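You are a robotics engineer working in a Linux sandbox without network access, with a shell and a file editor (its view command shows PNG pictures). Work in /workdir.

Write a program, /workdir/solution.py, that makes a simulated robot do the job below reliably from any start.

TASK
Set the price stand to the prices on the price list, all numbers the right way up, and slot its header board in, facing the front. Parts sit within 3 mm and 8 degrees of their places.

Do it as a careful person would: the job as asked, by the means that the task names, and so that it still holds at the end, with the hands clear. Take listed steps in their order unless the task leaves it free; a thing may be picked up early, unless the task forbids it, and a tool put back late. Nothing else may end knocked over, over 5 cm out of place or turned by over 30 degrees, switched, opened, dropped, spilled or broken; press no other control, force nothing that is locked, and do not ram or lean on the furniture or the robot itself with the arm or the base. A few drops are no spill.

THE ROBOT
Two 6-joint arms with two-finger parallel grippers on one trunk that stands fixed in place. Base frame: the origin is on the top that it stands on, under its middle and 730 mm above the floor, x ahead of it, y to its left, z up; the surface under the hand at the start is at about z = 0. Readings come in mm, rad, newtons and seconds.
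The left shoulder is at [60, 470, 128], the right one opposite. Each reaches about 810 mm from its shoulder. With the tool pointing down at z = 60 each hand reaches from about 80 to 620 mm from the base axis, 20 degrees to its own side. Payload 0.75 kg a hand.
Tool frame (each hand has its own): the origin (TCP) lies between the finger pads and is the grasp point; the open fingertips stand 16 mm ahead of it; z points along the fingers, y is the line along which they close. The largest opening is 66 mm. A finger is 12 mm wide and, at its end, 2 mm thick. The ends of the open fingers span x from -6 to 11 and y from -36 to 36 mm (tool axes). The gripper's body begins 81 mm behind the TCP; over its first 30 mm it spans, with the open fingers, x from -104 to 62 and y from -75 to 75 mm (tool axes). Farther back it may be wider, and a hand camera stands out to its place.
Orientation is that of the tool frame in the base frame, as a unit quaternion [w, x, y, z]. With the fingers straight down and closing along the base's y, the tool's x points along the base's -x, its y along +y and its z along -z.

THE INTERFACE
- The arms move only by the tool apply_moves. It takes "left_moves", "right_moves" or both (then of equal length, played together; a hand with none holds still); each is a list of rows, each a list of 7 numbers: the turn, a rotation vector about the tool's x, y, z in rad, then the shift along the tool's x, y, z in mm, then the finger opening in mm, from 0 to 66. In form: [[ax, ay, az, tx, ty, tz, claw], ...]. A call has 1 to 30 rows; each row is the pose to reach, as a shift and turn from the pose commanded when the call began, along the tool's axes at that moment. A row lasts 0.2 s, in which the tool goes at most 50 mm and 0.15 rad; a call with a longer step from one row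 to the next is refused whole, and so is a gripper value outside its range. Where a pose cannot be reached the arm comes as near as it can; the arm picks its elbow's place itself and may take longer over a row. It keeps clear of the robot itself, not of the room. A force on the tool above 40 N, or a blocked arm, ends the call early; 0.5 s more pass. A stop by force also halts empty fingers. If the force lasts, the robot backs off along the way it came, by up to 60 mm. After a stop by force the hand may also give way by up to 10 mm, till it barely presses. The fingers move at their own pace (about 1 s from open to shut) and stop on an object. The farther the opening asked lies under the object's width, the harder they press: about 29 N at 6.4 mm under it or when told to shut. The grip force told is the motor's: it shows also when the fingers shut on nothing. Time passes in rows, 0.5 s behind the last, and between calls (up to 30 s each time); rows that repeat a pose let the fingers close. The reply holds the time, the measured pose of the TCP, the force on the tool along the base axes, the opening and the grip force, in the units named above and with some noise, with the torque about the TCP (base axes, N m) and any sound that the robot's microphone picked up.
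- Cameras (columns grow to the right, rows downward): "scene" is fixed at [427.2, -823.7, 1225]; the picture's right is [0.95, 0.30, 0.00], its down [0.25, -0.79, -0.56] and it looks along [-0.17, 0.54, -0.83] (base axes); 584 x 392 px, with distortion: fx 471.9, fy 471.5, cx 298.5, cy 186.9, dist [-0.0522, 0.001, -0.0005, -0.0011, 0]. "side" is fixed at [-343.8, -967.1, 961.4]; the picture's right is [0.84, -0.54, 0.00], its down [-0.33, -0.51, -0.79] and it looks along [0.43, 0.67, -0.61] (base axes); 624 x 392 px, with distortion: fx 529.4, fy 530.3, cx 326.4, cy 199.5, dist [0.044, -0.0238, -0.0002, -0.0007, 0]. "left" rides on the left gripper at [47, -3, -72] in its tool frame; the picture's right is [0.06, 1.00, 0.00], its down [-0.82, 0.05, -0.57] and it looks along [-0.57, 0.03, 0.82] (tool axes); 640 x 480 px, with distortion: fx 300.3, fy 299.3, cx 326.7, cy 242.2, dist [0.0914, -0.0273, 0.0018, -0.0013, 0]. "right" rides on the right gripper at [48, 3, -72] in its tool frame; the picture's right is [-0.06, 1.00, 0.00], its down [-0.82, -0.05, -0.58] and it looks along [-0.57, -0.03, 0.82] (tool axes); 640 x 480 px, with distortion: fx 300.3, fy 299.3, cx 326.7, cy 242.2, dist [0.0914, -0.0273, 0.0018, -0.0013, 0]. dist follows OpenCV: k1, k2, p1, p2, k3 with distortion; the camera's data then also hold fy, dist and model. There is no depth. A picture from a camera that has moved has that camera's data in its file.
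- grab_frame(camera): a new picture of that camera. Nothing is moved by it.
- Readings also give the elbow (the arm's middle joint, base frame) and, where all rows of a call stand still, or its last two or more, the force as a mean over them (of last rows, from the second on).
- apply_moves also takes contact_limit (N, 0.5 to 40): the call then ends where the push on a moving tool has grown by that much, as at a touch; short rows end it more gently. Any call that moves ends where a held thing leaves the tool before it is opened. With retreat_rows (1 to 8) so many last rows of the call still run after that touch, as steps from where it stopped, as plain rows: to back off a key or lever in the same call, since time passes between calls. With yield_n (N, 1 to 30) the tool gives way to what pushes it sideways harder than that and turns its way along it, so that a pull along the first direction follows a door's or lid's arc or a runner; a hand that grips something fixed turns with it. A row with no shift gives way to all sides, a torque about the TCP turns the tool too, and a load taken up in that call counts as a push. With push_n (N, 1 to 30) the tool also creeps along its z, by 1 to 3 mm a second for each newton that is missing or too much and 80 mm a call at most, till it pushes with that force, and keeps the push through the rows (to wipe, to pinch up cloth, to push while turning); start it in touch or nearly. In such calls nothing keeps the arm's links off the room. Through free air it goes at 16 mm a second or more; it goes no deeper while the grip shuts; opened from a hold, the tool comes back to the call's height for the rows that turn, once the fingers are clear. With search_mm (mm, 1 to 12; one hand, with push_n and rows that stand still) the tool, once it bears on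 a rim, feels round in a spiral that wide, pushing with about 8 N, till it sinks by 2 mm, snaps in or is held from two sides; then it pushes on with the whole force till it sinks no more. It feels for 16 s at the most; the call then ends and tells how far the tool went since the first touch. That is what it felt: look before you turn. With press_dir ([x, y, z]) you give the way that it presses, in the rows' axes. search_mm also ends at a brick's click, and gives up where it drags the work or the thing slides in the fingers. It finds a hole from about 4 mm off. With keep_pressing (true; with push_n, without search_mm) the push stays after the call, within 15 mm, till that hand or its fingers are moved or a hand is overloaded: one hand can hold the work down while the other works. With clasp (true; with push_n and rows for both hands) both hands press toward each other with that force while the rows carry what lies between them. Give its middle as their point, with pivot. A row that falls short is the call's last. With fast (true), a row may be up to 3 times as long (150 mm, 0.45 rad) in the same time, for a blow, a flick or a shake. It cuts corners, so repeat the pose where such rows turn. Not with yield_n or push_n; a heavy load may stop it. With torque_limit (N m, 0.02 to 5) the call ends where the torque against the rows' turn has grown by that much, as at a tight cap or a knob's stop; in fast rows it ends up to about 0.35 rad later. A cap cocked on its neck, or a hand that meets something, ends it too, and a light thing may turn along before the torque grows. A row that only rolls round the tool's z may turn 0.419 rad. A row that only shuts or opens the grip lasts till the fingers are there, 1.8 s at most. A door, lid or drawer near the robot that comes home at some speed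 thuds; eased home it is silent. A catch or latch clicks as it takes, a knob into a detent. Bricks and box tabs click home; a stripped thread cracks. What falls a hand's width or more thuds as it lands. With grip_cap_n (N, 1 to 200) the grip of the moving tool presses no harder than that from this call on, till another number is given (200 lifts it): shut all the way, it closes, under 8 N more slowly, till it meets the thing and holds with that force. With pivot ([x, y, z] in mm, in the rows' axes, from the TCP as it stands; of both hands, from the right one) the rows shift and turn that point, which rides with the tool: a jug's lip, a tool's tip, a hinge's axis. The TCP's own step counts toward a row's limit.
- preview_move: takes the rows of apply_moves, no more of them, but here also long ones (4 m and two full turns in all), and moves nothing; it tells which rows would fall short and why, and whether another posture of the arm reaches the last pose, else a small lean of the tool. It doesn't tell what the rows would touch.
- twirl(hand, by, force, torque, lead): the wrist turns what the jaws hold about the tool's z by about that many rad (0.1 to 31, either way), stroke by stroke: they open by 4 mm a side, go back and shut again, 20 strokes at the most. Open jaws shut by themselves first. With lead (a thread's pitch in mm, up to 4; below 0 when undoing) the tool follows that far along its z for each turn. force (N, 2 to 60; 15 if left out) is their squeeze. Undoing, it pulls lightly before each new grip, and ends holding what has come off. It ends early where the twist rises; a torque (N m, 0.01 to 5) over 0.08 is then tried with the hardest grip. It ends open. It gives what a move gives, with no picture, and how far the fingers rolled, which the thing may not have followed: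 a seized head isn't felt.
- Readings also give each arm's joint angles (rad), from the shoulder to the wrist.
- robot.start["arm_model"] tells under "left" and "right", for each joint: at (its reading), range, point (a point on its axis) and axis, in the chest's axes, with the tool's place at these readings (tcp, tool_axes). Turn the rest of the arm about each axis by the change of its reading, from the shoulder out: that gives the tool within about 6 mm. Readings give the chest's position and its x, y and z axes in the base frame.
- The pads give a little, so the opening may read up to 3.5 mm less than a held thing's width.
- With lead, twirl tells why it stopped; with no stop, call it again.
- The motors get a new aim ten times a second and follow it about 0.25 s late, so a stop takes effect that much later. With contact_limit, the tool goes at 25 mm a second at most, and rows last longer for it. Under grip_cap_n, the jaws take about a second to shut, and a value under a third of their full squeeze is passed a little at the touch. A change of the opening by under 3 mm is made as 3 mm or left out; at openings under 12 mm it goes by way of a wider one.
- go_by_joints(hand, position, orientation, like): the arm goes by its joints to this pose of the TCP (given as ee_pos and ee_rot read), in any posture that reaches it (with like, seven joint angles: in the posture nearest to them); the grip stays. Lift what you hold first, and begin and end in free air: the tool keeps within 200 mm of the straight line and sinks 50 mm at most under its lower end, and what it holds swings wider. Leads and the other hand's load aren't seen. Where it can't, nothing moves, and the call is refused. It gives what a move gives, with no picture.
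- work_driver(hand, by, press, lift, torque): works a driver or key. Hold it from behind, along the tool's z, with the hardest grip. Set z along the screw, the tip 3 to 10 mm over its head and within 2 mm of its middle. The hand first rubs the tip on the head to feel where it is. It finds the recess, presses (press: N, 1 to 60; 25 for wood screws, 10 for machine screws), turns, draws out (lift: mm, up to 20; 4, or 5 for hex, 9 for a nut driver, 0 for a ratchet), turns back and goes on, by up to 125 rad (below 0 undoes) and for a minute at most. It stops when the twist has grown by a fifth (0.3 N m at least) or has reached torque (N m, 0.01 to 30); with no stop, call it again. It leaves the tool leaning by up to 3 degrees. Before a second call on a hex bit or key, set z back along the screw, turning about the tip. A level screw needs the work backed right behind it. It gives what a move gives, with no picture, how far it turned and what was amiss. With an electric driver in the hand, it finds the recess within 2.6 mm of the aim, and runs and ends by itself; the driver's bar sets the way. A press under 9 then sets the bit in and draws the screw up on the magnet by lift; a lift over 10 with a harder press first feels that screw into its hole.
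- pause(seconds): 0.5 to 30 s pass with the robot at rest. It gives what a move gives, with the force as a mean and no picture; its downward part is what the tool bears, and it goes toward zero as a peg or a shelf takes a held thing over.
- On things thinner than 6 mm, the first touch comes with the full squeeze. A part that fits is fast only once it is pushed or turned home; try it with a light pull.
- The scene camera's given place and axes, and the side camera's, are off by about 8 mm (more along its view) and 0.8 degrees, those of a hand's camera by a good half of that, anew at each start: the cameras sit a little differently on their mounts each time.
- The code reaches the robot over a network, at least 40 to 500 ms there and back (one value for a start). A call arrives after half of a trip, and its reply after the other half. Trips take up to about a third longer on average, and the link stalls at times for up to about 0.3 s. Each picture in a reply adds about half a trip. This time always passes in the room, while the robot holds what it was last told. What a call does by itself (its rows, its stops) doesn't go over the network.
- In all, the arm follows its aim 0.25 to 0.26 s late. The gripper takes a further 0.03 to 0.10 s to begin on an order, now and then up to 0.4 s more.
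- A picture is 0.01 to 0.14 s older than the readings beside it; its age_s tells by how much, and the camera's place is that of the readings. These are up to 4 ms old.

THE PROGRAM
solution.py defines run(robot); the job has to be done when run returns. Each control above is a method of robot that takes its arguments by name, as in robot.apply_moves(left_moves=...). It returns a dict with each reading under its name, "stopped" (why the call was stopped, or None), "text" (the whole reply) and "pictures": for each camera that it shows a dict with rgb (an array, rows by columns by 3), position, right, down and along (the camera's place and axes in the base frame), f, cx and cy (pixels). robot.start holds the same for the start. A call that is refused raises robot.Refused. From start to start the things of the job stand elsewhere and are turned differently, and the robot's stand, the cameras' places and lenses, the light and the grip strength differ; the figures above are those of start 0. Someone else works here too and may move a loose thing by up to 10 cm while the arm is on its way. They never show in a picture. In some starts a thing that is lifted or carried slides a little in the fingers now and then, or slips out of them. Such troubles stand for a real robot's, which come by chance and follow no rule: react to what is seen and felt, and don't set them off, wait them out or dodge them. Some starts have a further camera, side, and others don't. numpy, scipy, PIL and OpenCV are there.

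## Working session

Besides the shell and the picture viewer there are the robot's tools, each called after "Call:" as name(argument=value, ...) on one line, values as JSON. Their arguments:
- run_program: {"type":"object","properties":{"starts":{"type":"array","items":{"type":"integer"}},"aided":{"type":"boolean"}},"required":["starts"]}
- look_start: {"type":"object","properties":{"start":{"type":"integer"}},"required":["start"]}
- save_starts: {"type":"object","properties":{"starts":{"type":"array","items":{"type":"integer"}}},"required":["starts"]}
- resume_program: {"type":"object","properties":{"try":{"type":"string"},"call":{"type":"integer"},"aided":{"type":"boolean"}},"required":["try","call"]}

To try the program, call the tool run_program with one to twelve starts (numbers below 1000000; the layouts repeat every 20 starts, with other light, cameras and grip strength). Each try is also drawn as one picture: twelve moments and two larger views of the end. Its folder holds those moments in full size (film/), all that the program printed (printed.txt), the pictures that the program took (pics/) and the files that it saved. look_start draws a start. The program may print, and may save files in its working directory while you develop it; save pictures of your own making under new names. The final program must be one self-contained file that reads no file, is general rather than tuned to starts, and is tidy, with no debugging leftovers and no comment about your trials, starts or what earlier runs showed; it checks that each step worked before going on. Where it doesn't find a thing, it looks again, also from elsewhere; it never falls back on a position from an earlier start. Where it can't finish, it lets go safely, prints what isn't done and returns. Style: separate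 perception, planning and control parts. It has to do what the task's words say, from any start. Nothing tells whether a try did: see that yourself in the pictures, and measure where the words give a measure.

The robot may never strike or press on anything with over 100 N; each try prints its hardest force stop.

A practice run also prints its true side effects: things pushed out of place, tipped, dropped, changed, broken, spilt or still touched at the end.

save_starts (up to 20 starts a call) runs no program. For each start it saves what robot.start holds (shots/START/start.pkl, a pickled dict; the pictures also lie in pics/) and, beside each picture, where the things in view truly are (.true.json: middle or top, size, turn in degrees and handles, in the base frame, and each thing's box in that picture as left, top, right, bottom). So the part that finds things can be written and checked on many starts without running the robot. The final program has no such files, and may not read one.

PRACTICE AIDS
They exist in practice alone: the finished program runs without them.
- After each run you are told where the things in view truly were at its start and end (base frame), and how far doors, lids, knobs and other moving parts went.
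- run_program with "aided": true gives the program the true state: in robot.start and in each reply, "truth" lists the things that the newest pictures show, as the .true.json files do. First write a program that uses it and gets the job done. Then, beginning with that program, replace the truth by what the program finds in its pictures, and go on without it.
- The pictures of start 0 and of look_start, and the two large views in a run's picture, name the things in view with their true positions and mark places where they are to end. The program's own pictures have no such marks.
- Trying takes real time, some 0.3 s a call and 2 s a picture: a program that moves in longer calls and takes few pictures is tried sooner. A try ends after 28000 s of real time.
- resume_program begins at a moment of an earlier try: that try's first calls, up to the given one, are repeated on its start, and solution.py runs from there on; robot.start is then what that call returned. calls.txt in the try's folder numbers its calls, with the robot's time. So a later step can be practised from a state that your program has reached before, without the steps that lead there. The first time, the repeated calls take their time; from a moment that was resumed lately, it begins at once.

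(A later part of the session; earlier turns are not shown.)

```bash
cd /workdir && cat parts/50_planning.py parts/55_handover.py parts/68_setter.py
```

```text
# ======================================================================
# Planning: room for the hand, grips and paths
# ======================================================================

def finger_solid(side):
    return Solid(*([(x, side * y, z) for x, y in ((x0, y0), (x1, y0), (x1, y1), (x0, y1))]
                   for x0, x1, y0, y1, z in ((-2.6, 7.4, 0, 2.2, TIP_REACH), (-31, 33, 6, 37, -66))))


FINGERS = {side: finger_solid(side) for side in (-1, 1)}
HAND_BODY = [Solid.box((-28, -80, -115), (28, 80, -68)), Solid.box((25, -15, -102), (64, 15, -72)),
             Solid(*([(x, y, z) for x, z in ((-30, -95), (-97, -92), (-124, -135), (-85, -160), (-30, -160))]
                     for y in (-30, 30))),
             Solid.box((-42, -42, -240), (42, 42, -112))]
FOREARM = Solid.box((-30, -42, -36), (330, 42, 36))
BODY_MARGIN = 7.0
OPEN = 66.0
ROBOT_BODY = [(solid, np.eye(4)) for solid in (Solid.octagon(48, 95), Solid.box((-80, -30, 95), (28, 30, 500)))]
ROBOT_BODY += [(Solid.octagon(*size), shift(60, y, 0)) for size in ((108, 78), (69, 170)) for y in (-470, 470)]


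def hand_solids(tool, opening):
    """The hand's parts as (solid, pose, the extra room it wants)."""
    return ([(FINGERS[side], tool @ shift(0, side * opening / 2, 0), 0.0) for side in FINGERS]
            + [(solid, tool, BODY_MARGIN) for solid in HAND_BODY])


def forearm_solid(model, tool):
    _, points, axes = model.kinematics.chain(model.angles(tool))
    return FOREARM, pose(np.column_stack([axes[3], axes[2], np.cross(axes[3], axes[2])]), points[2]), BODY_MARGIN


class Room:
    """The obstacles above the table."""

    AMPLE = 25.0

    def __init__(self, solids, body=ROBOT_BODY):
        self.solids = [*solids, *body]
        self.middles = np.array([carry(place, solid.middle) for solid, place in self.solids])
        self.radii = np.array([solid.radius for solid, _ in self.solids])
        self.inverses = [inverse(place) for _, place in self.solids]

    def clearance(self, parts, table=True):
        """The least distance of some parts (solid, pose, margin) from the obstacles and the table."""
        least = self.AMPLE
        for part, place, margin in parts:
            if table:
                least = min(least, carry(place, part.corners)[:, 2].min() - margin)
            to_part = inverse(place)
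            for k in np.flatnonzero(part.distance(carry(to_part, self.middles)) - self.radii - margin < least):
                solid, where = self.solids[k]
                relative = self.inverses[k] @ place
                if (carry(relative, part.corners) @ solid.normals.T - solid.offsets).min(0).max() - margin < least:
                    least = min(least, solid.distance(carry(relative, part.wire)).min() - margin,
                                part.distance(carry(to_part @ where, solid.wire)).min() - margin)
        return least


def strain(model, tool, least_slack=16):
    """A cost that rises as the arm nears the ends of its range; infinite beyond them."""
    kinematics, angles = model.kinematics, model.angles(tool)
    slack = kinematics.slack(angles)
    play = min((angles - kinematics.limits[:, 0]).min(), (kinematics.limits[:, 1] - angles).min(), angles[4] - 0.25)
    if slack < least_slack or play < least_slack / 200:
        return math.inf
    return max(0, 1 - slack / 60) ** 2 + max(0, 1 - play / 0.35) ** 2


def downward(yaw, lean=0.0):
    """The tool pointing down with its camera on the side opposite to `yaw`; a lean
    turns the fingers toward the camera's side."""
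    return pose(turn((0, 0, yaw)) @ turn((0, math.pi + lean, 0)))


def lean_of(tool):
    return math.pi - tilt_of(tool)


def above(tool, height):
    """The tool drawn up in the plane between its fingers."""
    return shift(*height * unit(UP - tool[2, 1] * tool[:3, 1])) @ tool


@dataclass(eq=False)
class Hold:
    """A way to hold a thing: the tool's pose in its frame, its width there, and how much worse than the best it is."""
    tool: np.ndarray
    width: float
    cost: float


@dataclass(eq=False)
class Grip:
    """A hold that an arm can take, or let go of, at some place."""
    model: ArmModel
    hold: Hold
    opening: float
    cost: float


BLOCK_HOLDS = [Hold(shift(0, 0, 14 + 4 * math.cos(lean)) @ downward(quarter * math.pi / 2, lean)
                    @ shift(-PAD_MIDDLE, 0, -11 - shallow), 2 * BLOCK.HALF, 0.6 * (quarter % 2) + shallow / 4)
               for quarter, lean, shallow in grid(range(4), np.arange(-180, 180, 7.5) * DEG, (0, 6))
               if not shallow or abs(lean) > 40 * DEG]
BLOCK_HOLDS += [Hold(pose(turn((math.pi / 2, 0, 0)), (0, 5, 16)) @ downward(flip, lean) @ shift(-PAD_MIDDLE, 0, -13),
                     BLOCK.BACK, 2.0) for flip, lean in grid((0, math.pi), np.arange(-180, 180, 15) * DEG)]
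TAKING, LEAVING = (20, 13, 7), (12, 7)


def grips(models, room, place, holds, gaps, strict=True):
    """All grips that are in reach and have room at a thing's place, the best first, with the fingers
    open by the widest of the gaps that fits. Plans are made with strict margins, so that they
    still hold after a closer look."""
    found, (most_lean, slack, least_room) = [], (54, 16, 1.0) if strict else (68, 6, -1.5)
    for hold in holds:
        tool = place @ hold.tool
        if lean_of(tool) > most_lean * DEG or abs(tool[2, 1]) > math.sin((most_lean - 18) * DEG):
            continue
        strains = [strain(model, tool, slack) for model in models]
        strains = [cost + strain(model, above(tool, 50), slack / 2) if cost < math.inf else cost
                   for model, cost in zip(models, strains)]
        if min(strains) == math.inf:
            continue
        for gap in gaps:
            clearance = room.clearance(hand_solids(tool, hold.width + gap))
            if clearance > (least_room if gap == gaps[-1] else 3.0):
                cost = hold.cost + (lean_of(tool) / 0.6) ** 2 + (gaps[0] - gap) / 20 + 0.5 / max(clearance, 1)
                found += [Grip(model, hold, hold.width + gap, cost + extra) for model, extra in zip(models, strains)
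                          if extra < math.inf and room.clearance([forearm_solid(model, tool)]) > 5 * least_room]
                break
    return sorted(found, key=lambda grip: grip.cost)


@dataclass
class Transfer:
    """One carry. With `via`, it ends at that place on the table instead of the goal."""
    take: Grip
    leave: Grip
    cost: float
    via: np.ndarray = None


def direct_transfer(takes, leaves):
    matching = {(grip.model, grip.hold): grip for grip in leaves}
    return min((Transfer(take, leave, take.cost + leave.cost) for take in takes
                if (leave := matching.get((take.model, take.hold)))), key=lambda plan: plan.cost, default=None)


def free_spots(room, bare):
    """Those bare spots of the table that have room for a block, and the cost of using each."""
    space = Solid.box((-16, -16, 0), (16, 16, 30))
    clearances = [room.clearance([(space, shift(x, y), 0.0)], table=False) for x, y in bare]
    return [(x, y, (room.AMPLE - clearance) / 20) for (x, y), clearance in zip(bare, clearances) if clearance > 12]


def upright_grips(models):
    """The grips with which a block can be stood upright where nothing is in the way."""
    return [Grip(model, hold, OPEN, hold.cost + (lean_of(hold.tool) / 0.6) ** 2)
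            for model in models for hold in BLOCK_HOLDS if lean_of(hold.tool) < 50 * DEG]


def relayed_transfer(room, spots, place, takes, leaves, rests=(np.eye(4),)):
    """The best carry to one of the spots, where the block is left in one of the `rests`, so that
    it can be taken from there with one of the holds in `leaves`."""
    options = [(cost + math.dist((x, y), place[:2, 3]) / 1000, flat_pose(x, y, yaw) @ rest)
               for x, y, cost in spots for yaw in np.arange(0, 360, 45) * DEG for rest in rests]
    if not (options and takes and leaves):
        return None
    spot_costs, vias = map(np.array, zip(*options))
    tables = [np.array([grip.cost + rough_cost(grip.model, vias @ grip.hold.tool) for grip in side])
              for side in (takes, leaves)]
    costs, best = spot_costs + tables[0].min(0) + tables[1].min(0), None
    for k in np.argsort(costs)[:100]:
        if costs[k] >= (best.cost - 0.5 if best else math.inf):
            break
        legs = []
        for side, table, gaps in zip((takes, leaves), tables, (LEAVING, TAKING)):
            likely = [side[index] for index in np.argsort(table[:, k])[:8]]
            legs.append(direct_transfer(likely, grips(list({grip.model for grip in likely}), room, vias[k],
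                                                      {grip.hold for grip in likely}, gaps)))
        if all(legs):
            cost = legs[0].cost + legs[1].cost + spot_costs[k]
            if best is None or cost < best.cost:
                best = Transfer(legs[0].take, legs[0].leave, cost, vias[k])
    return best


def rough_cost(model, tools):
    """The cost of lean and stretch for many tool poses at once."""
    kinematics = model.kinematics
    wrists = tools[:, :3, 3] - tools[:, :3, :3] @ kinematics.hand
    slack = kinematics.upper + kinematics.fore - norm(wrists - kinematics.shoulder, axis=1)
    lean = np.arccos(np.clip(-tools[:, 2, 2], -1, 1))
    return np.where((slack > 25) & (lean < 54 * DEG), (lean / 0.6) ** 2 + 2 * np.maximum(0, 1 - slack / 65) ** 2, math.inf)


def sweep(model, start, end):
    """Tool poses from start to end: the TCP goes straight, and the wrist turns as its joints allow."""
    first, last = model.angles(start), model.angles(end)
    count = 1 + int(max(math.dist(start[:3, 3], end[:3, 3]) / 20, np.abs(last - first).max() / 0.12))
    tools = []
    for part in np.arange(1, count + 1) / count:
        turned = model.tool(first + part * (last - first))
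        tools.append(pose(turned[:3, :3], (1 - part) * start[:3, 3] + part * end[:3, 3]))
    return tools


def within_reach(model, tool):
    """The pose, drawn toward the shoulder if the arm would have to be fully stretched."""
    inward = unit((model.kinematics.shoulder - tool[:3, 3]) * (1, 1, 0))
    for _ in range(40):
        if model.kinematics.slack(model.angles(tool)) >= 7:
            break
        tool = shift(*(4 * inward)) @ tool
    return tool


def plan_path(model, room, start, end, parts_at):
    """The lowest clear path up, across and down; `parts_at` gives the moving solids at a tool pose."""
    needed = np.clip(min(room.clearance(parts_at(tool)) for tool in (raised(start, 80), end)) - 3, 3, 14)
    lowest = min(start[2, 3], end[2, 3])
    turning_place = (290, math.copysign(190, model.kinematics.shoulder[1]))
    options = [(lowest + rise, False) for rise in (0, 15, 30, 45, 60, 80, 110)] + [(max(lowest, z), True) for z in (150, 220)]
    for height, detour in options:
        stops = [within_reach(model, raised(tool, max(0, height - tool[2, 3]))) for tool in (start, end)]
        if detour:
            stops[1:1] = [pose(tool[:3, :3], (*turning_place, height)) for tool in (start, end)]
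        across = [tool for one, other in zip(stops, stops[1:]) for tool in sweep(model, one, other)]
        if all(room.clearance(parts_at(tool)) >= needed and strain(model, tool, 2) < math.inf for tool in across):
            return sweep(model, start, stops[0]) + across + sweep(model, stops[-1], end)
    return None


def viewpoint(model, room, now, target, sight, distance, spot=(0, -0.42, 1)):
    """A tool pose from which the camera has `target` near the line of sight `spot`, looking
    as nearly along `sight` as the arm allows; None if there is none."""
    ray = model.mount[:3, :3] @ unit(np.array(spot, float))
    options = []
    for yaw, lean, side in grid(np.arange(0, 360, 30), (-50, -35, -20, -5, 10, 25), (-25, 0, 25)) * DEG:
        turned = downward(yaw, lean) @ pose(turn((side, 0, 0)))
        tool = shift(*target) @ turned @ shift(*-(model.mount[:3, 3] + distance * ray))
        off = math.acos(np.clip(turned[:3, :3] @ ray @ sight, -1, 1))
        options.append(((off / 0.4) ** 2 + lean_of(tool) ** 2 + 0.3 * apart(tool, now)[1], tool))
    for cost, tool in sorted(options, key=lambda option: option[0]):
        if cost < 8 and strain(model, tool) < 0.6 and room.clearance(hand_solids(tool, OPEN)) > 20:
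            return tool
    return None
# ======================================================================
# Planning: holding the board, and passing it from hand to hand
# ======================================================================

def clear_of_board(tool):
    return Room([(BOARD.solid, np.eye(4))], ()).clearance([(solid, tool, 0.0) for solid in HAND_BODY], table=False) > 6


BOARD_HOLDS = [Hold(tool, 2 * BOARD.HALF_THICKNESS, (x / 70) ** 2)
               for x, flip, lean in grid((0, -30, 30, -55, 55), (0, math.pi), np.arange(-50, 51, 10) * DEG)
               if clear_of_board(tool := shift(x, 0, 40) @ downward(flip, lean) @ shift(-PAD_MIDDLE, 0, -11))]
PINCHING, ASTRIDE = (25, 13), 30.0


def backed(tool, distance):
    return tool @ shift(0, 0, -distance)


def hands_fit(giving, taking):
    """Whether two hands have room side by side at their holds, also while they come and go."""
    return all(Room([part[:2] for part in hand_solids(backed(giving.tool, one), ASTRIDE)], ())
               .clearance(hand_solids(backed(taking.tool, other), ASTRIDE), table=False) > 22
               for one, other in ((0, 0), (50, 0), (0, 50)))


def handed_transfer(room, takes, leaves):
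    """The best way to pass the board in the air, at `via`, to a hand that can slot it in."""
    vias = np.array([flat_pose(x, y, yaw * DEG, z) @ twist(np.array([roll * DEG, 0, 0, 0, 0, 0]))
                     @ twist(np.array([0, pitch * DEG, 0, 0, 0, 0])) for x, y, z, yaw, roll, pitch in
                     grid((260, 330), (-70, 0, 70), (130, 170), np.arange(0, 360, 30), (-45, 0, 45), (-25, 0, 25))])
    costs = {grip: rough_cost(grip.model, vias @ grip.hold.tool) for grip in takes + leaves}
    pairs = [(take.cost + 2 * leave.cost + (costs[take] + costs[leave]).min() / 2, take, leave)
             for take in takes for leave in leaves if take.model is not leave.model]
    for cost, take, leave in sorted(pairs, key=lambda pair: pair[0]):
        if cost == math.inf or not hands_fit(take.hold, leave.hold):
            continue
        for via in vias[np.argsort(costs[take] + costs[leave])[:60]]:
            tools = [(grip.model, via @ grip.hold.tool) for grip in (take, leave)]
            if all(strain(model, backed(tool, back)) < 0.7 for model, tool in tools for back in (0, 60)):
                one, other = (hand_solids(tool, ASTRIDE) + [forearm_solid(model, tool)] for model, tool in tools)
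                if min(room.clearance(one + other + [(BOARD.solid, via, 0.0)]),
                       Room([part[:2] for part in one]).clearance(other)) > 18:
                    return Transfer(take, leave, cost, via)
    return None
# ======================================================================
# The job: what blocks and board have in common
# ======================================================================

class Setter:
    """Chooses grips, lowers loads into their places and lets go of them."""

    HOLDS, LEAVING_GAPS = (), ()

    def __init__(self, worker):
        self.worker, self.scene = worker, worker.scene
        self.tried = []

    def room(self, *but):
        return Room(self.scene.obstacles(but))

    def grips(self, room, place, gaps):
        """The grips at a place; those that have been tried there before cost more."""
        found = grips(self.worker.models, room, place, self.HOLDS, gaps)
        for grip in found:
            grip.cost += sum(model is grip.model and close(tool, place @ grip.hold.tool, 12, 12) for model, tool in self.tried)
        return sorted(found, key=lambda grip: grip.cost)

    def leaving(self, hand, place, room=None):
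        """The grip with which the load, as it lies in the hand, could be left at a place."""
        options = grips([hand.model], room or self.room(), place, [hand.load.hold], self.LEAVING_GAPS, strict=False)
        return options[0] if options else None

    @staticmethod
    def sink(hand, mouth, depth):
        """Lowers the load from just above a hole's mouth to its floor; False if it stays on the rim."""
        tool = mouth @ hand.load.hold.tool
        return (hand.feel_down(raised(tool, -6), (2.5, 4))
                and hand.feel_down(raised(hand.tool, tool[2, 3] - depth - 1 - hand.tool[2, 3]), [2.5]))

    @staticmethod
    def let_go(hand, opening):
        hand.set_fingers(opening)
        hand.rise(45)
```

```bash
cd /workdir && cat parts/60_control.py parts/65_worker.py
```

```text
# ======================================================================
# Control: one arm with its gripper and camera
# ======================================================================

class Setback(Exception):
    """A step didn't work, so it is time to look and plan again."""


class Dropped(Exception):
    """The load has left the fingers."""


class Stuck(Exception):
    """The job can't go on."""


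@dataclass
class Load:
    """What a hand holds: a block's digit or the board, its pose in the tool frame and its width."""
    kind: object
    in_hand: np.ndarray
    width: float

    @property
    def hold(self):
        return Hold(inverse(self.in_hand), self.width + PAD_GIVE, 0.0)

    @property
    def pad(self):
        """Where the fingers pinch it, in its own frame."""
        return inverse(self.in_hand) @ shift(PAD_MIDDLE, 0, 12)

    @property
    def bare_foot(self):
        """How far it stands out below the fingertips."""
        return carry(inverse(self.in_hand), FINGERS[1].corners)[:, 2].min()

    def solids(self, tool):
        return [(solid, tool @ self.in_hand) for solid in (BOARD.solids if self.kind is BOARD else [BLOCK.solid])]


class Hand:
    """Brings the true tool to wanted poses. The soft joints trail their command by their
    sag and by a band of friction, so each is led by that much in the way it has to go."""

    SAG = np.array([0, 21 / 550, 10 / 290, 0, 0, 0]) / 1000
    DRAG = np.array([0, 14 / 550, 0, 0, 0, 0]) / 1000
    FRICTION = np.array([4.5, 0.5, 7, 2.5, 2.5, 5]) / 1000

    def __init__(self, robot, side):
        self.robot, self.side = robot, side
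        self.kinematics = Kinematics(robot.start["arm_model"][side], robot.start["chest position"][2])
        self._read(robot.start)
        self.told_mount = inverse(self.reading) @ View(robot.start["pictures"][side]).told
        self.model = ArmModel(self.kinematics, self.told_mount)
        self.white = np.ones(3, np.float32)
        self.slip = np.eye(4)
        self.ways, self.bias = np.zeros(6), np.zeros(6)
        self.opening, self.load = OPEN, None
        self.aim = self.kinematics.tool(self.angles + self._bands(self.angles)[0])
        self.aim_is_known = False

    @property
    def tool(self):
        return self.model.tool(self.angles) @ self.slip

    def solids(self, tool, opening=0.0):
        """Forearm, hand and load with the tool at some pose."""
        held = [(*part, 0.0) for part in self.load.solids(tool)] if self.load else []
        return hand_solids(tool, max(self.width, opening)) + [forearm_solid(self.model, tool)] + held

    def _read(self, reply):
        self.joints = [float(angle) for angle in reply[f"{self.side}_joint angles"]]
        by_joints = self.kinematics.tool(self.kinematics.from_readings(self.joints))
        self.reading = pose(by_joints[:3, :3], reply[f"{self.side}_ee_pos"])
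        self.angles = self.kinematics.solve(self.reading)
        self.width = reply[f"{self.side}_gripper_width"]
        return reply

    def _bands(self, angles):
        """The middle and the half width of the band in which each joint trails its command."""
        _, points, axes = self.kinematics.chain(angles)
        levers = (np.cross(points[4] - points, UP) * axes).sum(1)
        return levers * self.SAG, self.FRICTION + np.abs(levers) * self.DRAG

    def restate_aim(self):
        """Rows count from the commanded pose, so that is set outright when it is in doubt."""
        x, y, z, w = Rotation.from_matrix(self.aim[:3, :3]).as_quat().tolist()
        with suppress(self.robot.Refused):
            self.robot.go_by_joints(hand=self.side, position=self.aim[:3, 3].tolist(), orientation=[w, x, y, z],
                                    like=self.joints)
            self.aim_is_known = True
        self._read(self.robot.pause(seconds=0.5))

    def _play(self, aims, **limits):
        """Commands a row of poses; False if the robot stopped or fell short."""
        steps, stopped = [], False
        for one, other in zip([self.aim] + aims, aims):
            distance, angle = apart(one, other)
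            count = 1 + int(max(distance / 45, angle / 0.145))
            steps += [between(one, other, (k + 1) / count) for k in range(count)]
        while steps and not stopped:
            part, steps = steps[:30], steps[30:]
            rows = [[*untwist(inverse(self.aim) @ aim).tolist(), float(self.opening)] for aim in part]
            reply = self._read(self.robot.apply_moves(**{f"{self.side}_moves": rows}, **limits))
            stopped = reply["stopped"] or "out of reach" in reply["text"]
            self.aim = self.reading if stopped else part[-1]
        if stopped:
            self.aim_is_known = False
            self._read(self.robot.pause(seconds=1.0))
        if self.load and self.width < 0.5 * self.load.width:
            self.load = None
            raise Dropped
        return not stopped

    def _learn(self, before):
        """Corrects the bands by how far the joints trail after a move from the angles `before`."""
        sag, band = self._bands(self.angles)
        lag, moved = self.kinematics.solve(self.aim) - self.angles - sag, self.angles - before
        self.bias += 0.55 * (np.abs(moved) > 0.005) * (lag - np.sign(moved) * band - self.bias)
        self.bias = np.clip(self.bias, lag - band, lag + band)
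        self.ways = (lag - self.bias) / band

    def follow(self, tools, **limits):
        """Moves the true tool through some poses and eases it to rest at the last."""
        path = [self.angles] + [self.model.angles(tool @ inverse(self.slip)) for tool in tools]
        path[-1:] = [path[-1] + part * (path[-2] - path[-1]) for part in (0.4, 0.12, 0, 0)]
        aims, turned_at, ways = [], self.angles, self.ways
        for angles in path[1:]:
            moving = (np.abs(angles - turned_at) > 0.002) | ((angles - turned_at) * ways > 0)
            ways = np.where(moving, np.sign(angles - turned_at), ways)
            turned_at = np.where(moving, angles, turned_at)
            sag, band = self._bands(angles)
            aims.append(self.kinematics.tool(angles + sag + ways * band))
        arrived, self.bias = self._play(aims, **limits), np.zeros(6)
        self._learn(path[-min(len(path), 7)])
        return arrived

    def steer(self, tool, **limits):
        """A short shift down and sideways, exact at the fingertips or the load's foot. It keeps the
        commanded turn, since small changes of that come out unevenly, and seeks the shift that
        drags the joints into place."""
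        point = self.load.in_hand[:3, 3] if self.load else (PAD_MIDDLE, 0, TIP_REACH)
        start, aims, aim, angles = carry(self.tool, point), [], self.aim, self.angles
        way = np.minimum(carry(tool, point) - start, (math.inf, math.inf, 0))
        sag, band = self._bands(angles)
        for part in (0.3, 0.65, 0.9, 1):
            for _ in range(9):
                free = self.kinematics.solve(aim) - sag - self.bias
                dragged = np.clip(angles, free - band, free + band)
                aim = shift(*0.6 * (start + part * way - carry(self.model.tool(dragged) @ self.slip, point))) @ aim
            aims.append(aim)
            angles = dragged
        before, arrived = self.angles, self._play(aims + [aim], **limits)
        self._learn(before)
        return arrived

    def home_in(self, tool, height):
        """Comes down to some height right above a pose."""
        self.follow([above(tool, height + rest) for rest in (20, 15, 10)])
        self.steer(above(tool, height))

    def press_to(self, tool, **limits):
        """Goes down to a pose, a second time if it falls short."""
        if self.steer(tool, **limits) and self.tool[2, 3] > tool[2, 3] + 1.5:
            self.steer(tool, **limits)

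    def feel_down(self, tool, radii):
        """Goes down to a pose. A load that bears on a rim above it is slid round in circles until it sinks."""
        bias = self.bias
        for radius, angle in [(0, 0), *grid(radii, np.arange(0, 360, 60) * DEG)]:
            self.bias = bias.copy()
            if not self.steer(shift(radius * math.cos(angle), radius * math.sin(angle)) @ tool):
                break
            if self.tool[2, 3] < tool[2, 3] + 3:
                return True
        return False

    def rise(self, height):
        return self.follow([above(self.tool, part) for part in np.linspace(3, height, 1 + int(height / 9))])

    def set_fingers(self, opening):
        self.opening, self.load = opening, None
        self._play([self.aim] * 4)

    def photograph(self):
        view = View(self.robot.grab_frame(camera=self.side)["pictures"][self.side])
        return view, Shot(self.model, self.kinematics.solve(view.told @ inverse(self.told_mount)))
# ======================================================================
# Control: both arms, going places and looking
# ======================================================================

class Worker:
    """Both hands, moved one at a time, and what they have seen."""

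    LOOKOUTS = grid((120, 290, 450), (-380, -190, 0, 190, 380), [15])

    def __init__(self, robot):
        self.hands = [Hand(robot, "right"), Hand(robot, "left")]
        self.models = [hand.model for hand in self.hands]
        self.scene = Scene(self.models)
        self.parked = set()

    def hand_of(self, grip):
        return self.hands[self.models.index(grip.model)]

    def other(self, hand):
        return self.hands[1 - self.hands.index(hand)]

    def room_for(self, hand):
        other = self.other(hand)
        return Room(self.scene.obstacles() + [part[:2] for part in other.solids(other.tool)])

    @staticmethod
    def outward(hand):
        return math.copysign(1, hand.kinematics.shoulder[1])

    def travel(self, hand, tool, opening=0.0):
        """Goes to a pose in free air along a clear path."""
        if not hand.aim_is_known:
            hand.rise(25)
            hand.restate_aim()
        opening = 0.0 if hand.load else opening
        path = plan_path(hand.model, self.room_for(hand), hand.tool, tool, lambda at: hand.solids(at, opening))
        if path is None:
            raise Setback("there is no clear way")
        self.parked.discard(hand)
        hand.opening, hand.slip = opening or hand.opening, np.eye(4)
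        if not hand.follow(path):
            raise Setback("the arm was stopped")

    def park(self, hand):
        side = self.outward(hand)
        if hand not in self.parked:
            self.travel(hand, shift(285, 400 * side, 210) @ downward(-side * math.pi / 2))
            self.parked.add(hand)

    def go(self, hand, tool, opening=0.0):
        self.park(self.other(hand))
        self.travel(hand, tool, opening)

    def study(self, hand, view, shot):
        other = self.other(hand)
        view.white = hand.white
        view.robot = [part[:2] for part in other.solids(other.tool)] + (hand.load.solids(shot.tool) if hand.load else [])
        cover_fingers(view, hand.model.mount, hand.width, 4)
        seen = self.scene.take_in(view, shot)
        hand.slip = twist(shot.slip)
        return seen

    def look(self, hand):
        return self.study(hand, *hand.photograph())

    def face(self, hand, *wanted):
        """Brings a free hand's camera to a viewpoint while the other hand stays where it is."""
        tool = viewpoint(hand.model, self.room_for(hand), hand.tool, *wanted)
        if tool is None:
            raise Setback("there is no such viewpoint")
        self.travel(hand, tool, OPEN)

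    def look_at(self, target, sight=-UP, distance=250, spot=(0, -0.42, 1)):
        """Takes a picture of a point with the nearer hand that can."""
        room = Room(self.scene.obstacles())
        for hand in sorted(self.hands, key=lambda hand: math.dist(hand.kinematics.shoulder, target)
                           + 80 * (hand in self.parked)):
            tool = viewpoint(hand.model, room, hand.tool, target, sight, distance, spot)
            if tool is not None:
                with suppress(Setback):
                    self.go(hand, tool, OPEN)
                    self.look(hand)
                    return True
        return False

    def search(self, near, found, most=None, sight=-UP):
        """Looks at a point, then at the whole table bit by bit and again from closer, until `found()` holds."""
        targets = [near] + sorted(self.LOOKOUTS, key=lambda lookout: math.dist(lookout, near))
        looks = [(target, sight, distance) for distance in (250, 180) for target in targets]
        return any(self.look_at(*look) and found() for look in looks[:most])

    def examine(self, examined):
        """Looks from three sides at each new suspect in the latest picture, and maps those that are blocks."""
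        for point in self.scene.suspects():
            if all(math.dist(point, other) > 20 for other in examined):
                examined.append(point)
                count = sum(self.look_at(point, turn((0, 0, angle * DEG)) @ (0.55, 0, -0.83), 170) for angle in (0, 120, 240))
                self.scene.map_stray(point, max(count, 2))

    def locate(self, shape, near):
        """Finds a large thing that isn't where it was expected."""
        scene = self.scene
        if not self.search(near, lambda: scene.as_last_seen(scene.fixtures.get(shape)) is not None or scene.find(shape, 1),
                           sight=-shape.FACE):
            raise Stuck(f"the {shape.NAME} isn't to be seen")

    def survey(self):
        """Each hand photographs its half of the table and finds its own fingers in the pictures."""
        for hand in self.hands:
            hand.restate_aim()
        for hand in self.hands:
            side, sights = self.outward(hand), []
            tools = [shift(285, y * side, z) @ downward(-side * math.pi / 2)
                     for y, z in ((400, 210), (290, 210), (180, 210), (80, 230))]
            tools += [shift(270, y * side, 240) @ downward(-0.15 * side, -0.2) for y in (60, 270)]
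            for tool in tools:
                with suppress(Setback):
                    self.go(hand, tool, OPEN)
                    sights.append(hand.photograph())
            views = [view for view, _ in sights]
            fingers = views and locate_fingers(views, hand.told_mount, hand.width)
            if not fingers:
                raise Stuck(f"the {hand.side} camera doesn't show its fingers")
            hand.model.mount = inverse(fingers.seen_as)
            for view in views:
                cover_fingers(view, hand.model.mount, hand.width, 4)
            hand.white = colour_cast(views)
            for sight in sights:
                self.study(hand, *sight)
        for shape in (STAND, LIST, BOARD):
            if not self.scene.find(shape):
                self.locate(shape, self.LOOKOUTS.mean(0))

    def read_prices(self):
        scene = self.scene
        sheet = scene.list_place @ LIST.SHEET
        targets = [(carry(sheet, (x, 140, 0)), -sheet[:3, 2], 330, (0, 0.15, 1)) for x in (-30, -100, 70)]
        targets += [(carry(scene.stand, (-71, y, 30)), -UP, 220) for y in (-40, 10)]
        while not (prices := scene.prices()):
            if not targets:
                raise Stuck("the prices can't be read")
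            self.look_at(*targets.pop(0))
        return prices
```

```bash
cd /workdir && cat parts/38_strays.py parts/39_table.py; sed -n 1,60p parts/30_stand.py; cat dev/t42.py dev/p_bdrop.py dev/p_slip.py dev/p_resume.py
```

```text
# ======================================================================
# Perception: blocks that have fallen and lie anyhow
# ======================================================================

def stray_evidence(view, known):
    """Per pixel 1 for lit cream, -1 for other colours, and 0 where it is unclear or `known` cream solids lie."""
    cream, shade = view.creaminess.astype(np.float32), view.smooth[..., 1]
    lit = np.clip(shade / cv2.dilate(shade * cream + 1, np.ones((41, 41))) * 3 - 1.1, 0.1, 1)
    evidence = cream * (1 + lit) - 1
    evidence = np.where(cv2.dilate(view.silhouette(known), disc(5)), np.clip(evidence, -0.5, 0.15),
                        cv2.morphologyEx(evidence, cv2.MORPH_CLOSE, disc(7)))
    return evidence * (view.silhouette(view.robot) + view.covered == 0)


class Patch:
    """A picture's evidence round a point, on a plane square to the line of sight."""

    HALF, STEP = 60.0, 0.5

    def __init__(self, view, evidence, point, screens):
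        eye = view.camera[:3, 3]
        sight, self.depth = unit(point - eye), norm(point - eye)
        right = unit(np.cross(view.camera[:3, 1], sight))
        self.frame = pose(np.column_stack([right, np.cross(sight, right), sight]), eye)
        axis = np.arange(-self.HALF, self.HALF, self.STEP)
        points = carry(self.frame, grid(axis, axis, [self.depth]) * (1 - 16 / self.depth))
        pixels = view.pixels(points)
        values = sample(evidence, pixels) * view.shows(pixels)
        for solid, place in screens:
            values[solid.hides(carry(inverse(place), points), carry(inverse(place), eye), 0.0)] = 0
        self.sums = np.cumsum(values.reshape(len(axis), -1).T, 1) * self.STEP

    def within(self, corners):
        """The evidence in the silhouettes of many blocks, summed along their edges."""
        seen, faces = carry(inverse(self.frame), corners), np.array(BLOCK.solid.faces)
        flat = seen[..., :2] / seen[..., 2:] * self.depth + self.HALF
        start, end = flat[:, faces], flat[:, np.roll(faces, -1, 1)]
        rise = (end - start)[..., 1]
        sums = sample(self.sums, np.linspace(start, end, 11)[1::2] / self.STEP).mean(0)
        return ((sums * rise).sum(2) * np.sign(((start + end)[..., 0] * rise).sum(2))).sum(1) / 2


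def silhouette_poses(patches, point):
    """Distinct block poses near a point whose silhouettes gather the most evidence, the best first."""
    def merit(turns, middles):
        corners = (BLOCK.solid.corners - BLOCK.MIDDLE) @ turns.transpose(0, 2, 1) + middles[:, None]
        sunk = np.maximum(-1 - corners[..., 2].min(1), 0)
        return np.mean([patch.within(corners) for patch in patches], 0) - 20 * sunk

    chance, count = np.random.default_rng(0), 400
    turns = Rotation.from_quat(chance.normal(size=(count, 4))).as_matrix()
    middles = chance.normal(point, 6, (count, 3))
    merits = merit(turns, middles)
    for size in np.geomspace(4, 0.3, 120):
        new_turns = Rotation.from_rotvec(chance.normal(0, size / 12, (count, 3))).as_matrix() @ turns
        new_middles = chance.normal(middles + (middles[merits.argmax()] - middles) * size / 10, size / 2)
        new_merits = merit(new_turns, new_middles)
        better = new_merits > merits
        turns[better], middles[better], merits[better] = new_turns[better], new_middles[better], new_merits[better]
    found = []
    for k in np.argsort(-merits)[:150]:
        place = pose(turns[k], middles[k]) @ shift(*-BLOCK.MIDDLE)
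        if not any(close(place, other, 8, 15) for other in found):
            found.append(place)
    return found


def refit_stray(view, place, doubt, solids, reaches=(5, 3, 2)):
    """A block's pose and its covariance after fitting its edges in one picture, and the Fit."""
    screens = [(solid, inverse(place) @ where, -1.0) for solid, where in solids
               if solid.distance(carry(inverse(where), place[:3, 3])) < 60]
    fit = fit_edges(view, BLOCK.edges[STRAY], inverse(view.camera) @ place, doubt + VIEW_DOUBT, reaches, screens)
    return *blend(place, doubt, view.camera @ fit.seen_as, fit.information_with(VIEW_DOUBT)), fit


def settled(place):
    """The block laid flat on its lowest face, on the table or the step of about that height; None if it is far from that."""
    face = (BLOCK.solid.normals @ place[2, :3]).argmin()
    middle, down = carry(place, BLOCK.MIDDLE), place[:3, :3] @ BLOCK.solid.normals[face]
    heights = np.array((0, *STAND.HEIGHTS)) + BLOCK.solid.offsets[face] - BLOCK.solid.normals[face] @ BLOCK.MIDDLE
    height = heights[np.abs(heights - middle[2]).argmin()]
    if abs(height - middle[2]) > 4 or down[2] > -0.94:
        return None
    return pose(turn(np.cross(UP, down)) @ place[:3, :3], (*middle[:2], height)) @ shift(*-BLOCK.MIDDLE)


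def fit_stray(views, point, solids, cream):
    """The pose of a block that several pictures show near a point; None if it isn't a block."""
    best, best_score = None, 0.0
    patches = [Patch(view, stray_evidence(view, cream), point, solids) for view in views]
    loose = silhouette_poses(patches, point)[:20]
    for place, tilting, bonus in [(place, 6, 0.0) for place in loose] + [(settled(place), 0.3, 0.08) for place in loose]:
        if place is None:
            continue
        doubt = spread_about(pose(place[:3, :3].T, BLOCK.MIDDLE), (tilting, tilting, 6), (2, 2, 0.4 + tilting / 4))
        shares, prints = [], []
        for view in views * 2:
            place, doubt, fit = refit_stray(view, place, 1.5 * doubt, solids)
            shares.append(fit.share)
            if unit(inverse(fit.seen_as)[:3, 3] - 2 * BLOCK.MIDDLE) @ BLOCK.solid.normals[1] > 0.25:
                prints.append(BLOCK.read(view, fit.seen_as).max() - 0.5)
        share = np.mean(shares[len(views):])
        merit = np.mean([patch.within(carry(place, BLOCK.solid.corners)[None]) for patch in patches])
        score = bonus + share + merit / 300 + max(prints, default=0) / 2
        if share > 0.62 and merit > 180 and score > best_score:
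            best, best_score = place, score
    return best
# ======================================================================
# Perception: where the table is bare
# ======================================================================

class Table:
    """A grid of spots. Each counts as cluttered with low things until it has been seen bare
    or is next to something known."""

    XS, YS = np.arange(88, 540, 32), np.arange(-512, 513, 32)
    SPOTS = grid(XS, YS, [0])
    CLUTTER = Solid.box((-12, -12, 0), (12, 12, 28))
    SURROUNDINGS = grid(np.arange(-20, 21, 2), np.arange(-20, 21, 2), [0])

    def __init__(self):
        self.bare, self.cluttered = np.zeros(len(self.SPOTS), bool), np.ones(len(self.SPOTS), bool)

    def take_in(self, view, solids):
        shade = cv2.GaussianBlur(view.smooth[..., 1], (0, 0), 1.0)
        contrast = cv2.morphologyEx(shade, cv2.MORPH_GRADIENT, disc(5)) / (shade + 1)
        plain = (contrast < 0.12) & (shade > 45) & (np.abs(view.redness) < 0.04) & (view.creaminess < 0.5)
        points = carry(inverse(view.camera), self.SPOTS[:, None] + self.SURROUNDINGS)
        pixels = view.project(points)
        shown = view.shows(pixels) & (points[..., 2] > 50) & (norm(points, axis=-1) < 500)
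        self.bare |= (shown & (sample(plain.astype(np.float32), pixels) > 0.5)).all(1)
        self.cluttered &= ~self.bare
        for solid, place in solids:
            self.cluttered &= solid.distance(carry(inverse(place), self.SPOTS)) > 36

    def bare_spots(self):
        return self.SPOTS[self.bare, :2]

    def clutter(self):
        patches = binary_opening(self.cluttered.reshape(len(self.XS), -1), np.ones((2, 2)))
        return [(self.CLUTTER, shift(*spot)) for spot in self.SPOTS[patches.ravel()]]

    def is_clear_at(self, point):
        distances = norm((self.SPOTS - point)[:, :2], axis=1)
        return distances.min() < 70 and not self.cluttered[distances.argmin()]
# ======================================================================
# Perception: the price stand
# ======================================================================

SLOT = "slot"


class Stand(Shape):
    """The stand's shape. Its frame lies on the table, x along the rows and y to the back.
    Rows count from the front, columns from the units' hole."""

    NAME = "price stand"
    HALF_WIDTH, HALF_DEPTH, ROW_DEPTH, ROWS, COLUMNS = 108.0, 109.0, 48.0, 4, 4
    HEIGHTS = (16.8, 26.0, 35.2, 44.4, 56.0)
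    HOLE, HOLE_DEPTH = 23.2, 8.0
    LABEL = (60.0, 24.0)
    SLOT_SIZE, SLOT_DEPTH = (121.0, 6.0), 12.0
    SLOT_MOUTH = shift(0, 96, 56)

    def __init__(self):
        self.fronts = [row * self.ROW_DEPTH - self.HALF_DEPTH for row in range(self.ROWS + 1)]
        self.solids = [Solid.box((-self.HALF_WIDTH, front, 0), (self.HALF_WIDTH, self.HALF_DEPTH, height))
                       for front, height in zip(self.fronts, self.HEIGHTS)]
        self.label_solid = Solid.box((*np.divide(self.LABEL, -2), -1), (*np.divide(self.LABEL, 2), 0))
        self.screens = [(step, np.eye(4), -0.3) for step in self.solids]
        self.edges = Edges(self._outline() + self._markings())
        self.probes, self.probe_weights = self._probes()

    def mouth(self, row, column):
        """The middle of a hole's rim."""
        return shift(70 - 31 * column, self.fronts[row] + 24, self.HEIGHTS[row])

    def seat(self, hole):
        """The middle of a hole's or the slot's floor."""
        return raised(self.SLOT_MOUTH, -self.SLOT_DEPTH) if hole == SLOT else raised(self.mouth(*hole), -self.HOLE_DEPTH)

    def label(self, row):
        return shift(-71.5, self.fronts[row] + 20, self.HEIGHTS[row] + 0.2)

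    def _outline(self):
        w, d, none = self.HALF_WIDTH, self.HALF_DEPTH, np.zeros(3)
        ridges = [((-w, -d, 0), (w, -d, 0), (0, -1, 0), -UP), ((-w, d, 0), (w, d, 0), (0, 1, 0), -UP),
                  ((-w, d, self.HEIGHTS[-1]), (w, d, self.HEIGHTS[-1]), (0, 1, 0), UP),
                  ((-w, -d, self.HEIGHTS[0]), (w, -d, self.HEIGHTS[0]), (0, -1, 0), UP)]
        for side in (-1, 1):
            ridges.append(((side * w, -d, 0), (side * w, d, 0), (side, 0, 0), -UP))
            for front, back, height in zip(self.fronts, self.fronts[1:] + [d], self.HEIGHTS):
                ridges.append(((side * w, front, height), (side * w, back, height), (side, 0, 0), UP))
        return [(a, b, round(math.dist(a, b) / 8), OUTLINE, none + one + other, BLUE - 0.6 * RED, [none + one, other])
                for a, b, one, other in ridges]

    def _markings(self, filled=()):
        def patch(middle, size, spacing, inward, colour):
            return rectangle(middle[:3, 3] - (size[0] / 2, size[1] / 2, 0), (size[0], 0, 0), (0, size[1], 0),
                             spacing, inward, colour)

        lines = patch(self.SLOT_MOUTH, self.SLOT_SIZE, 7, -1, WOOD_SHADE)
        yen = [(88.9, 15, 88.9, 28.5, 4), (101.1, 15, 101.1, 28.5, 4), (95, 22, 95, 28.5, 1),
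               (88.9, 28.5, 101.1, 28.5, 4), (88.9, 22, 101.1, 22, 4)]
        for row, (front, height) in enumerate(zip(self.fronts[:-1], self.HEIGHTS)):
from rv import *
def bdrops():
    for f in sorted(glob.glob('/workdir/runs/0[2-9]*/drops.pkl')):
        run=os.path.basename(os.path.dirname(f))
        for c,t,ids in pickle.load(open(f,'rb')): yield run,np.array(c),t,views(run,ids)
if __name__=='__main__':
    out=[];l=[]
    for n,(run,c,t,V) in enumerate(bdrops()):
        if n<int(sys.argv[1]): continue
        print(n,run,c,t['yaw'],t.get('tilt'),t['near'].round(),len(V))
        for v in (V[1:]+V)[:2]:
            x,y=v.pixels(c); out.append(cv2.getRectSubPix(bgr(v),(280,230),(float(x),float(y)))); l.append(f"{n}")
    cv2.imwrite('/workdir/v/a.png',mont(out,6,.85,l))

_SLIP.update(block=0,board=.035,most=9)
def _run(robot):
    W=_begin(robot); B=BoardSetter(W)
    with suppress(Dropped):
        B.take(); hand=next(h for h in W.hands if h.load); a=hand.tool
        while True:
            W.go(hand,raised(W.scene.stand@STAND.SLOT_MOUTH,32)@hand.load.hold.tool); hand.home_in(W.scene.stand@STAND.SLOT_MOUTH@hand.load.hold.tool,6); W.go(hand,raised(a,10))
    hand=min(W.hands,key=lambda h:h.width); near=hand.tool[:3,3]*(1,1,0)+20*UP; k=len(_VIEWS)
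    W.look_at(near,-UP,300)
    c=[x for x in _STATE['last']['truth'] if x['name']=='header board'] or [x for x in robot.grab_frame(camera='scene')['truth'] if x['name']=='header board']
    c=c[0]
    for a in (0,120,240): W.look_at(np.array(c['centre']),turn((0,0,a*DEG))@(.5,0,-.87),250)
    _pk.dump([(c['centre'],dict(c,near=near),list(range(k,len(_VIEWS))))],open('drops.pkl','wb'))

_rng=np.random.default_rng(); _play=Hand._play; _SLIP=dict(block=0.008,board=0.0,most=5)
def _play2(self,aims,**limits):
    rate=self.load and _SLIP['board' if self.load.kind is BOARD else 'block']
    k=_rng.geometric(rate) if rate and _SLIP['most'] else 999
    if k>=min(len(aims),20): return _play(self,aims,**limits)
    _SLIP['most']-=1; steps=[]
    for one,other in zip([self.aim]+aims,aims):
        d,a=apart(one,other); n=1+int(max(d/45,a/.145)); steps+=[between(one,other,(j+1)/n) for j in range(n)]
    steps=steps[:k+2]; steps+=[steps[-1]]*(k+9-len(steps))
    rows=[[*untwist(inverse(self.aim)@a).tolist(),float(self.width+9) if k<=j<k+4 else 0.0] for j,a in enumerate(steps)]
    self._read(self.robot.apply_moves(**{self.side+'_moves':rows})); self.aim=steps[-1]; log('!!! FORCED',self.load.kind,self.tool,self.width)
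    if self.width>.5*self.load.width: return _play(self,aims[k:],**limits)
    self.load=None; self.aim=self.reading; self.aim_is_known=False
    raise Dropped
Hand._play=_play2

_PRICES={(0,0):0,(0,1):7,(0,2):2,(1,0):0,(1,1):2,(1,2):3,(2,0):0,(2,1):6,(2,2):8,(3,0):0,(3,1):8,(3,2):0,(3,3):1}
def _begin(robot):
    resumed=robot.start.get('time_s',1)>0
    if resumed:
        log('keys',str(list(robot.start)))
        s=dict(robot.start); s.update(robot.pause(seconds=.5)); s['pictures']={k:robot.grab_frame(camera=k)['pictures'][k] for k in('left','right')}; robot.start=s
    W=Worker(robot)
    if resumed:
        W.scene.seated=dict(_PRICES); f=W.scene.find
        W.scene.find=lambda shape,*a:(shape is STAND and not a and f(shape) and f(shape),f(shape,*a))[1]
    W.survey(); return W
def _run(robot):
    W=_begin(robot)
    try: BoardSetter(W).run()
    except Stuck as e: print('stuck',e)
    for h in W.hands: W.park(h)
```

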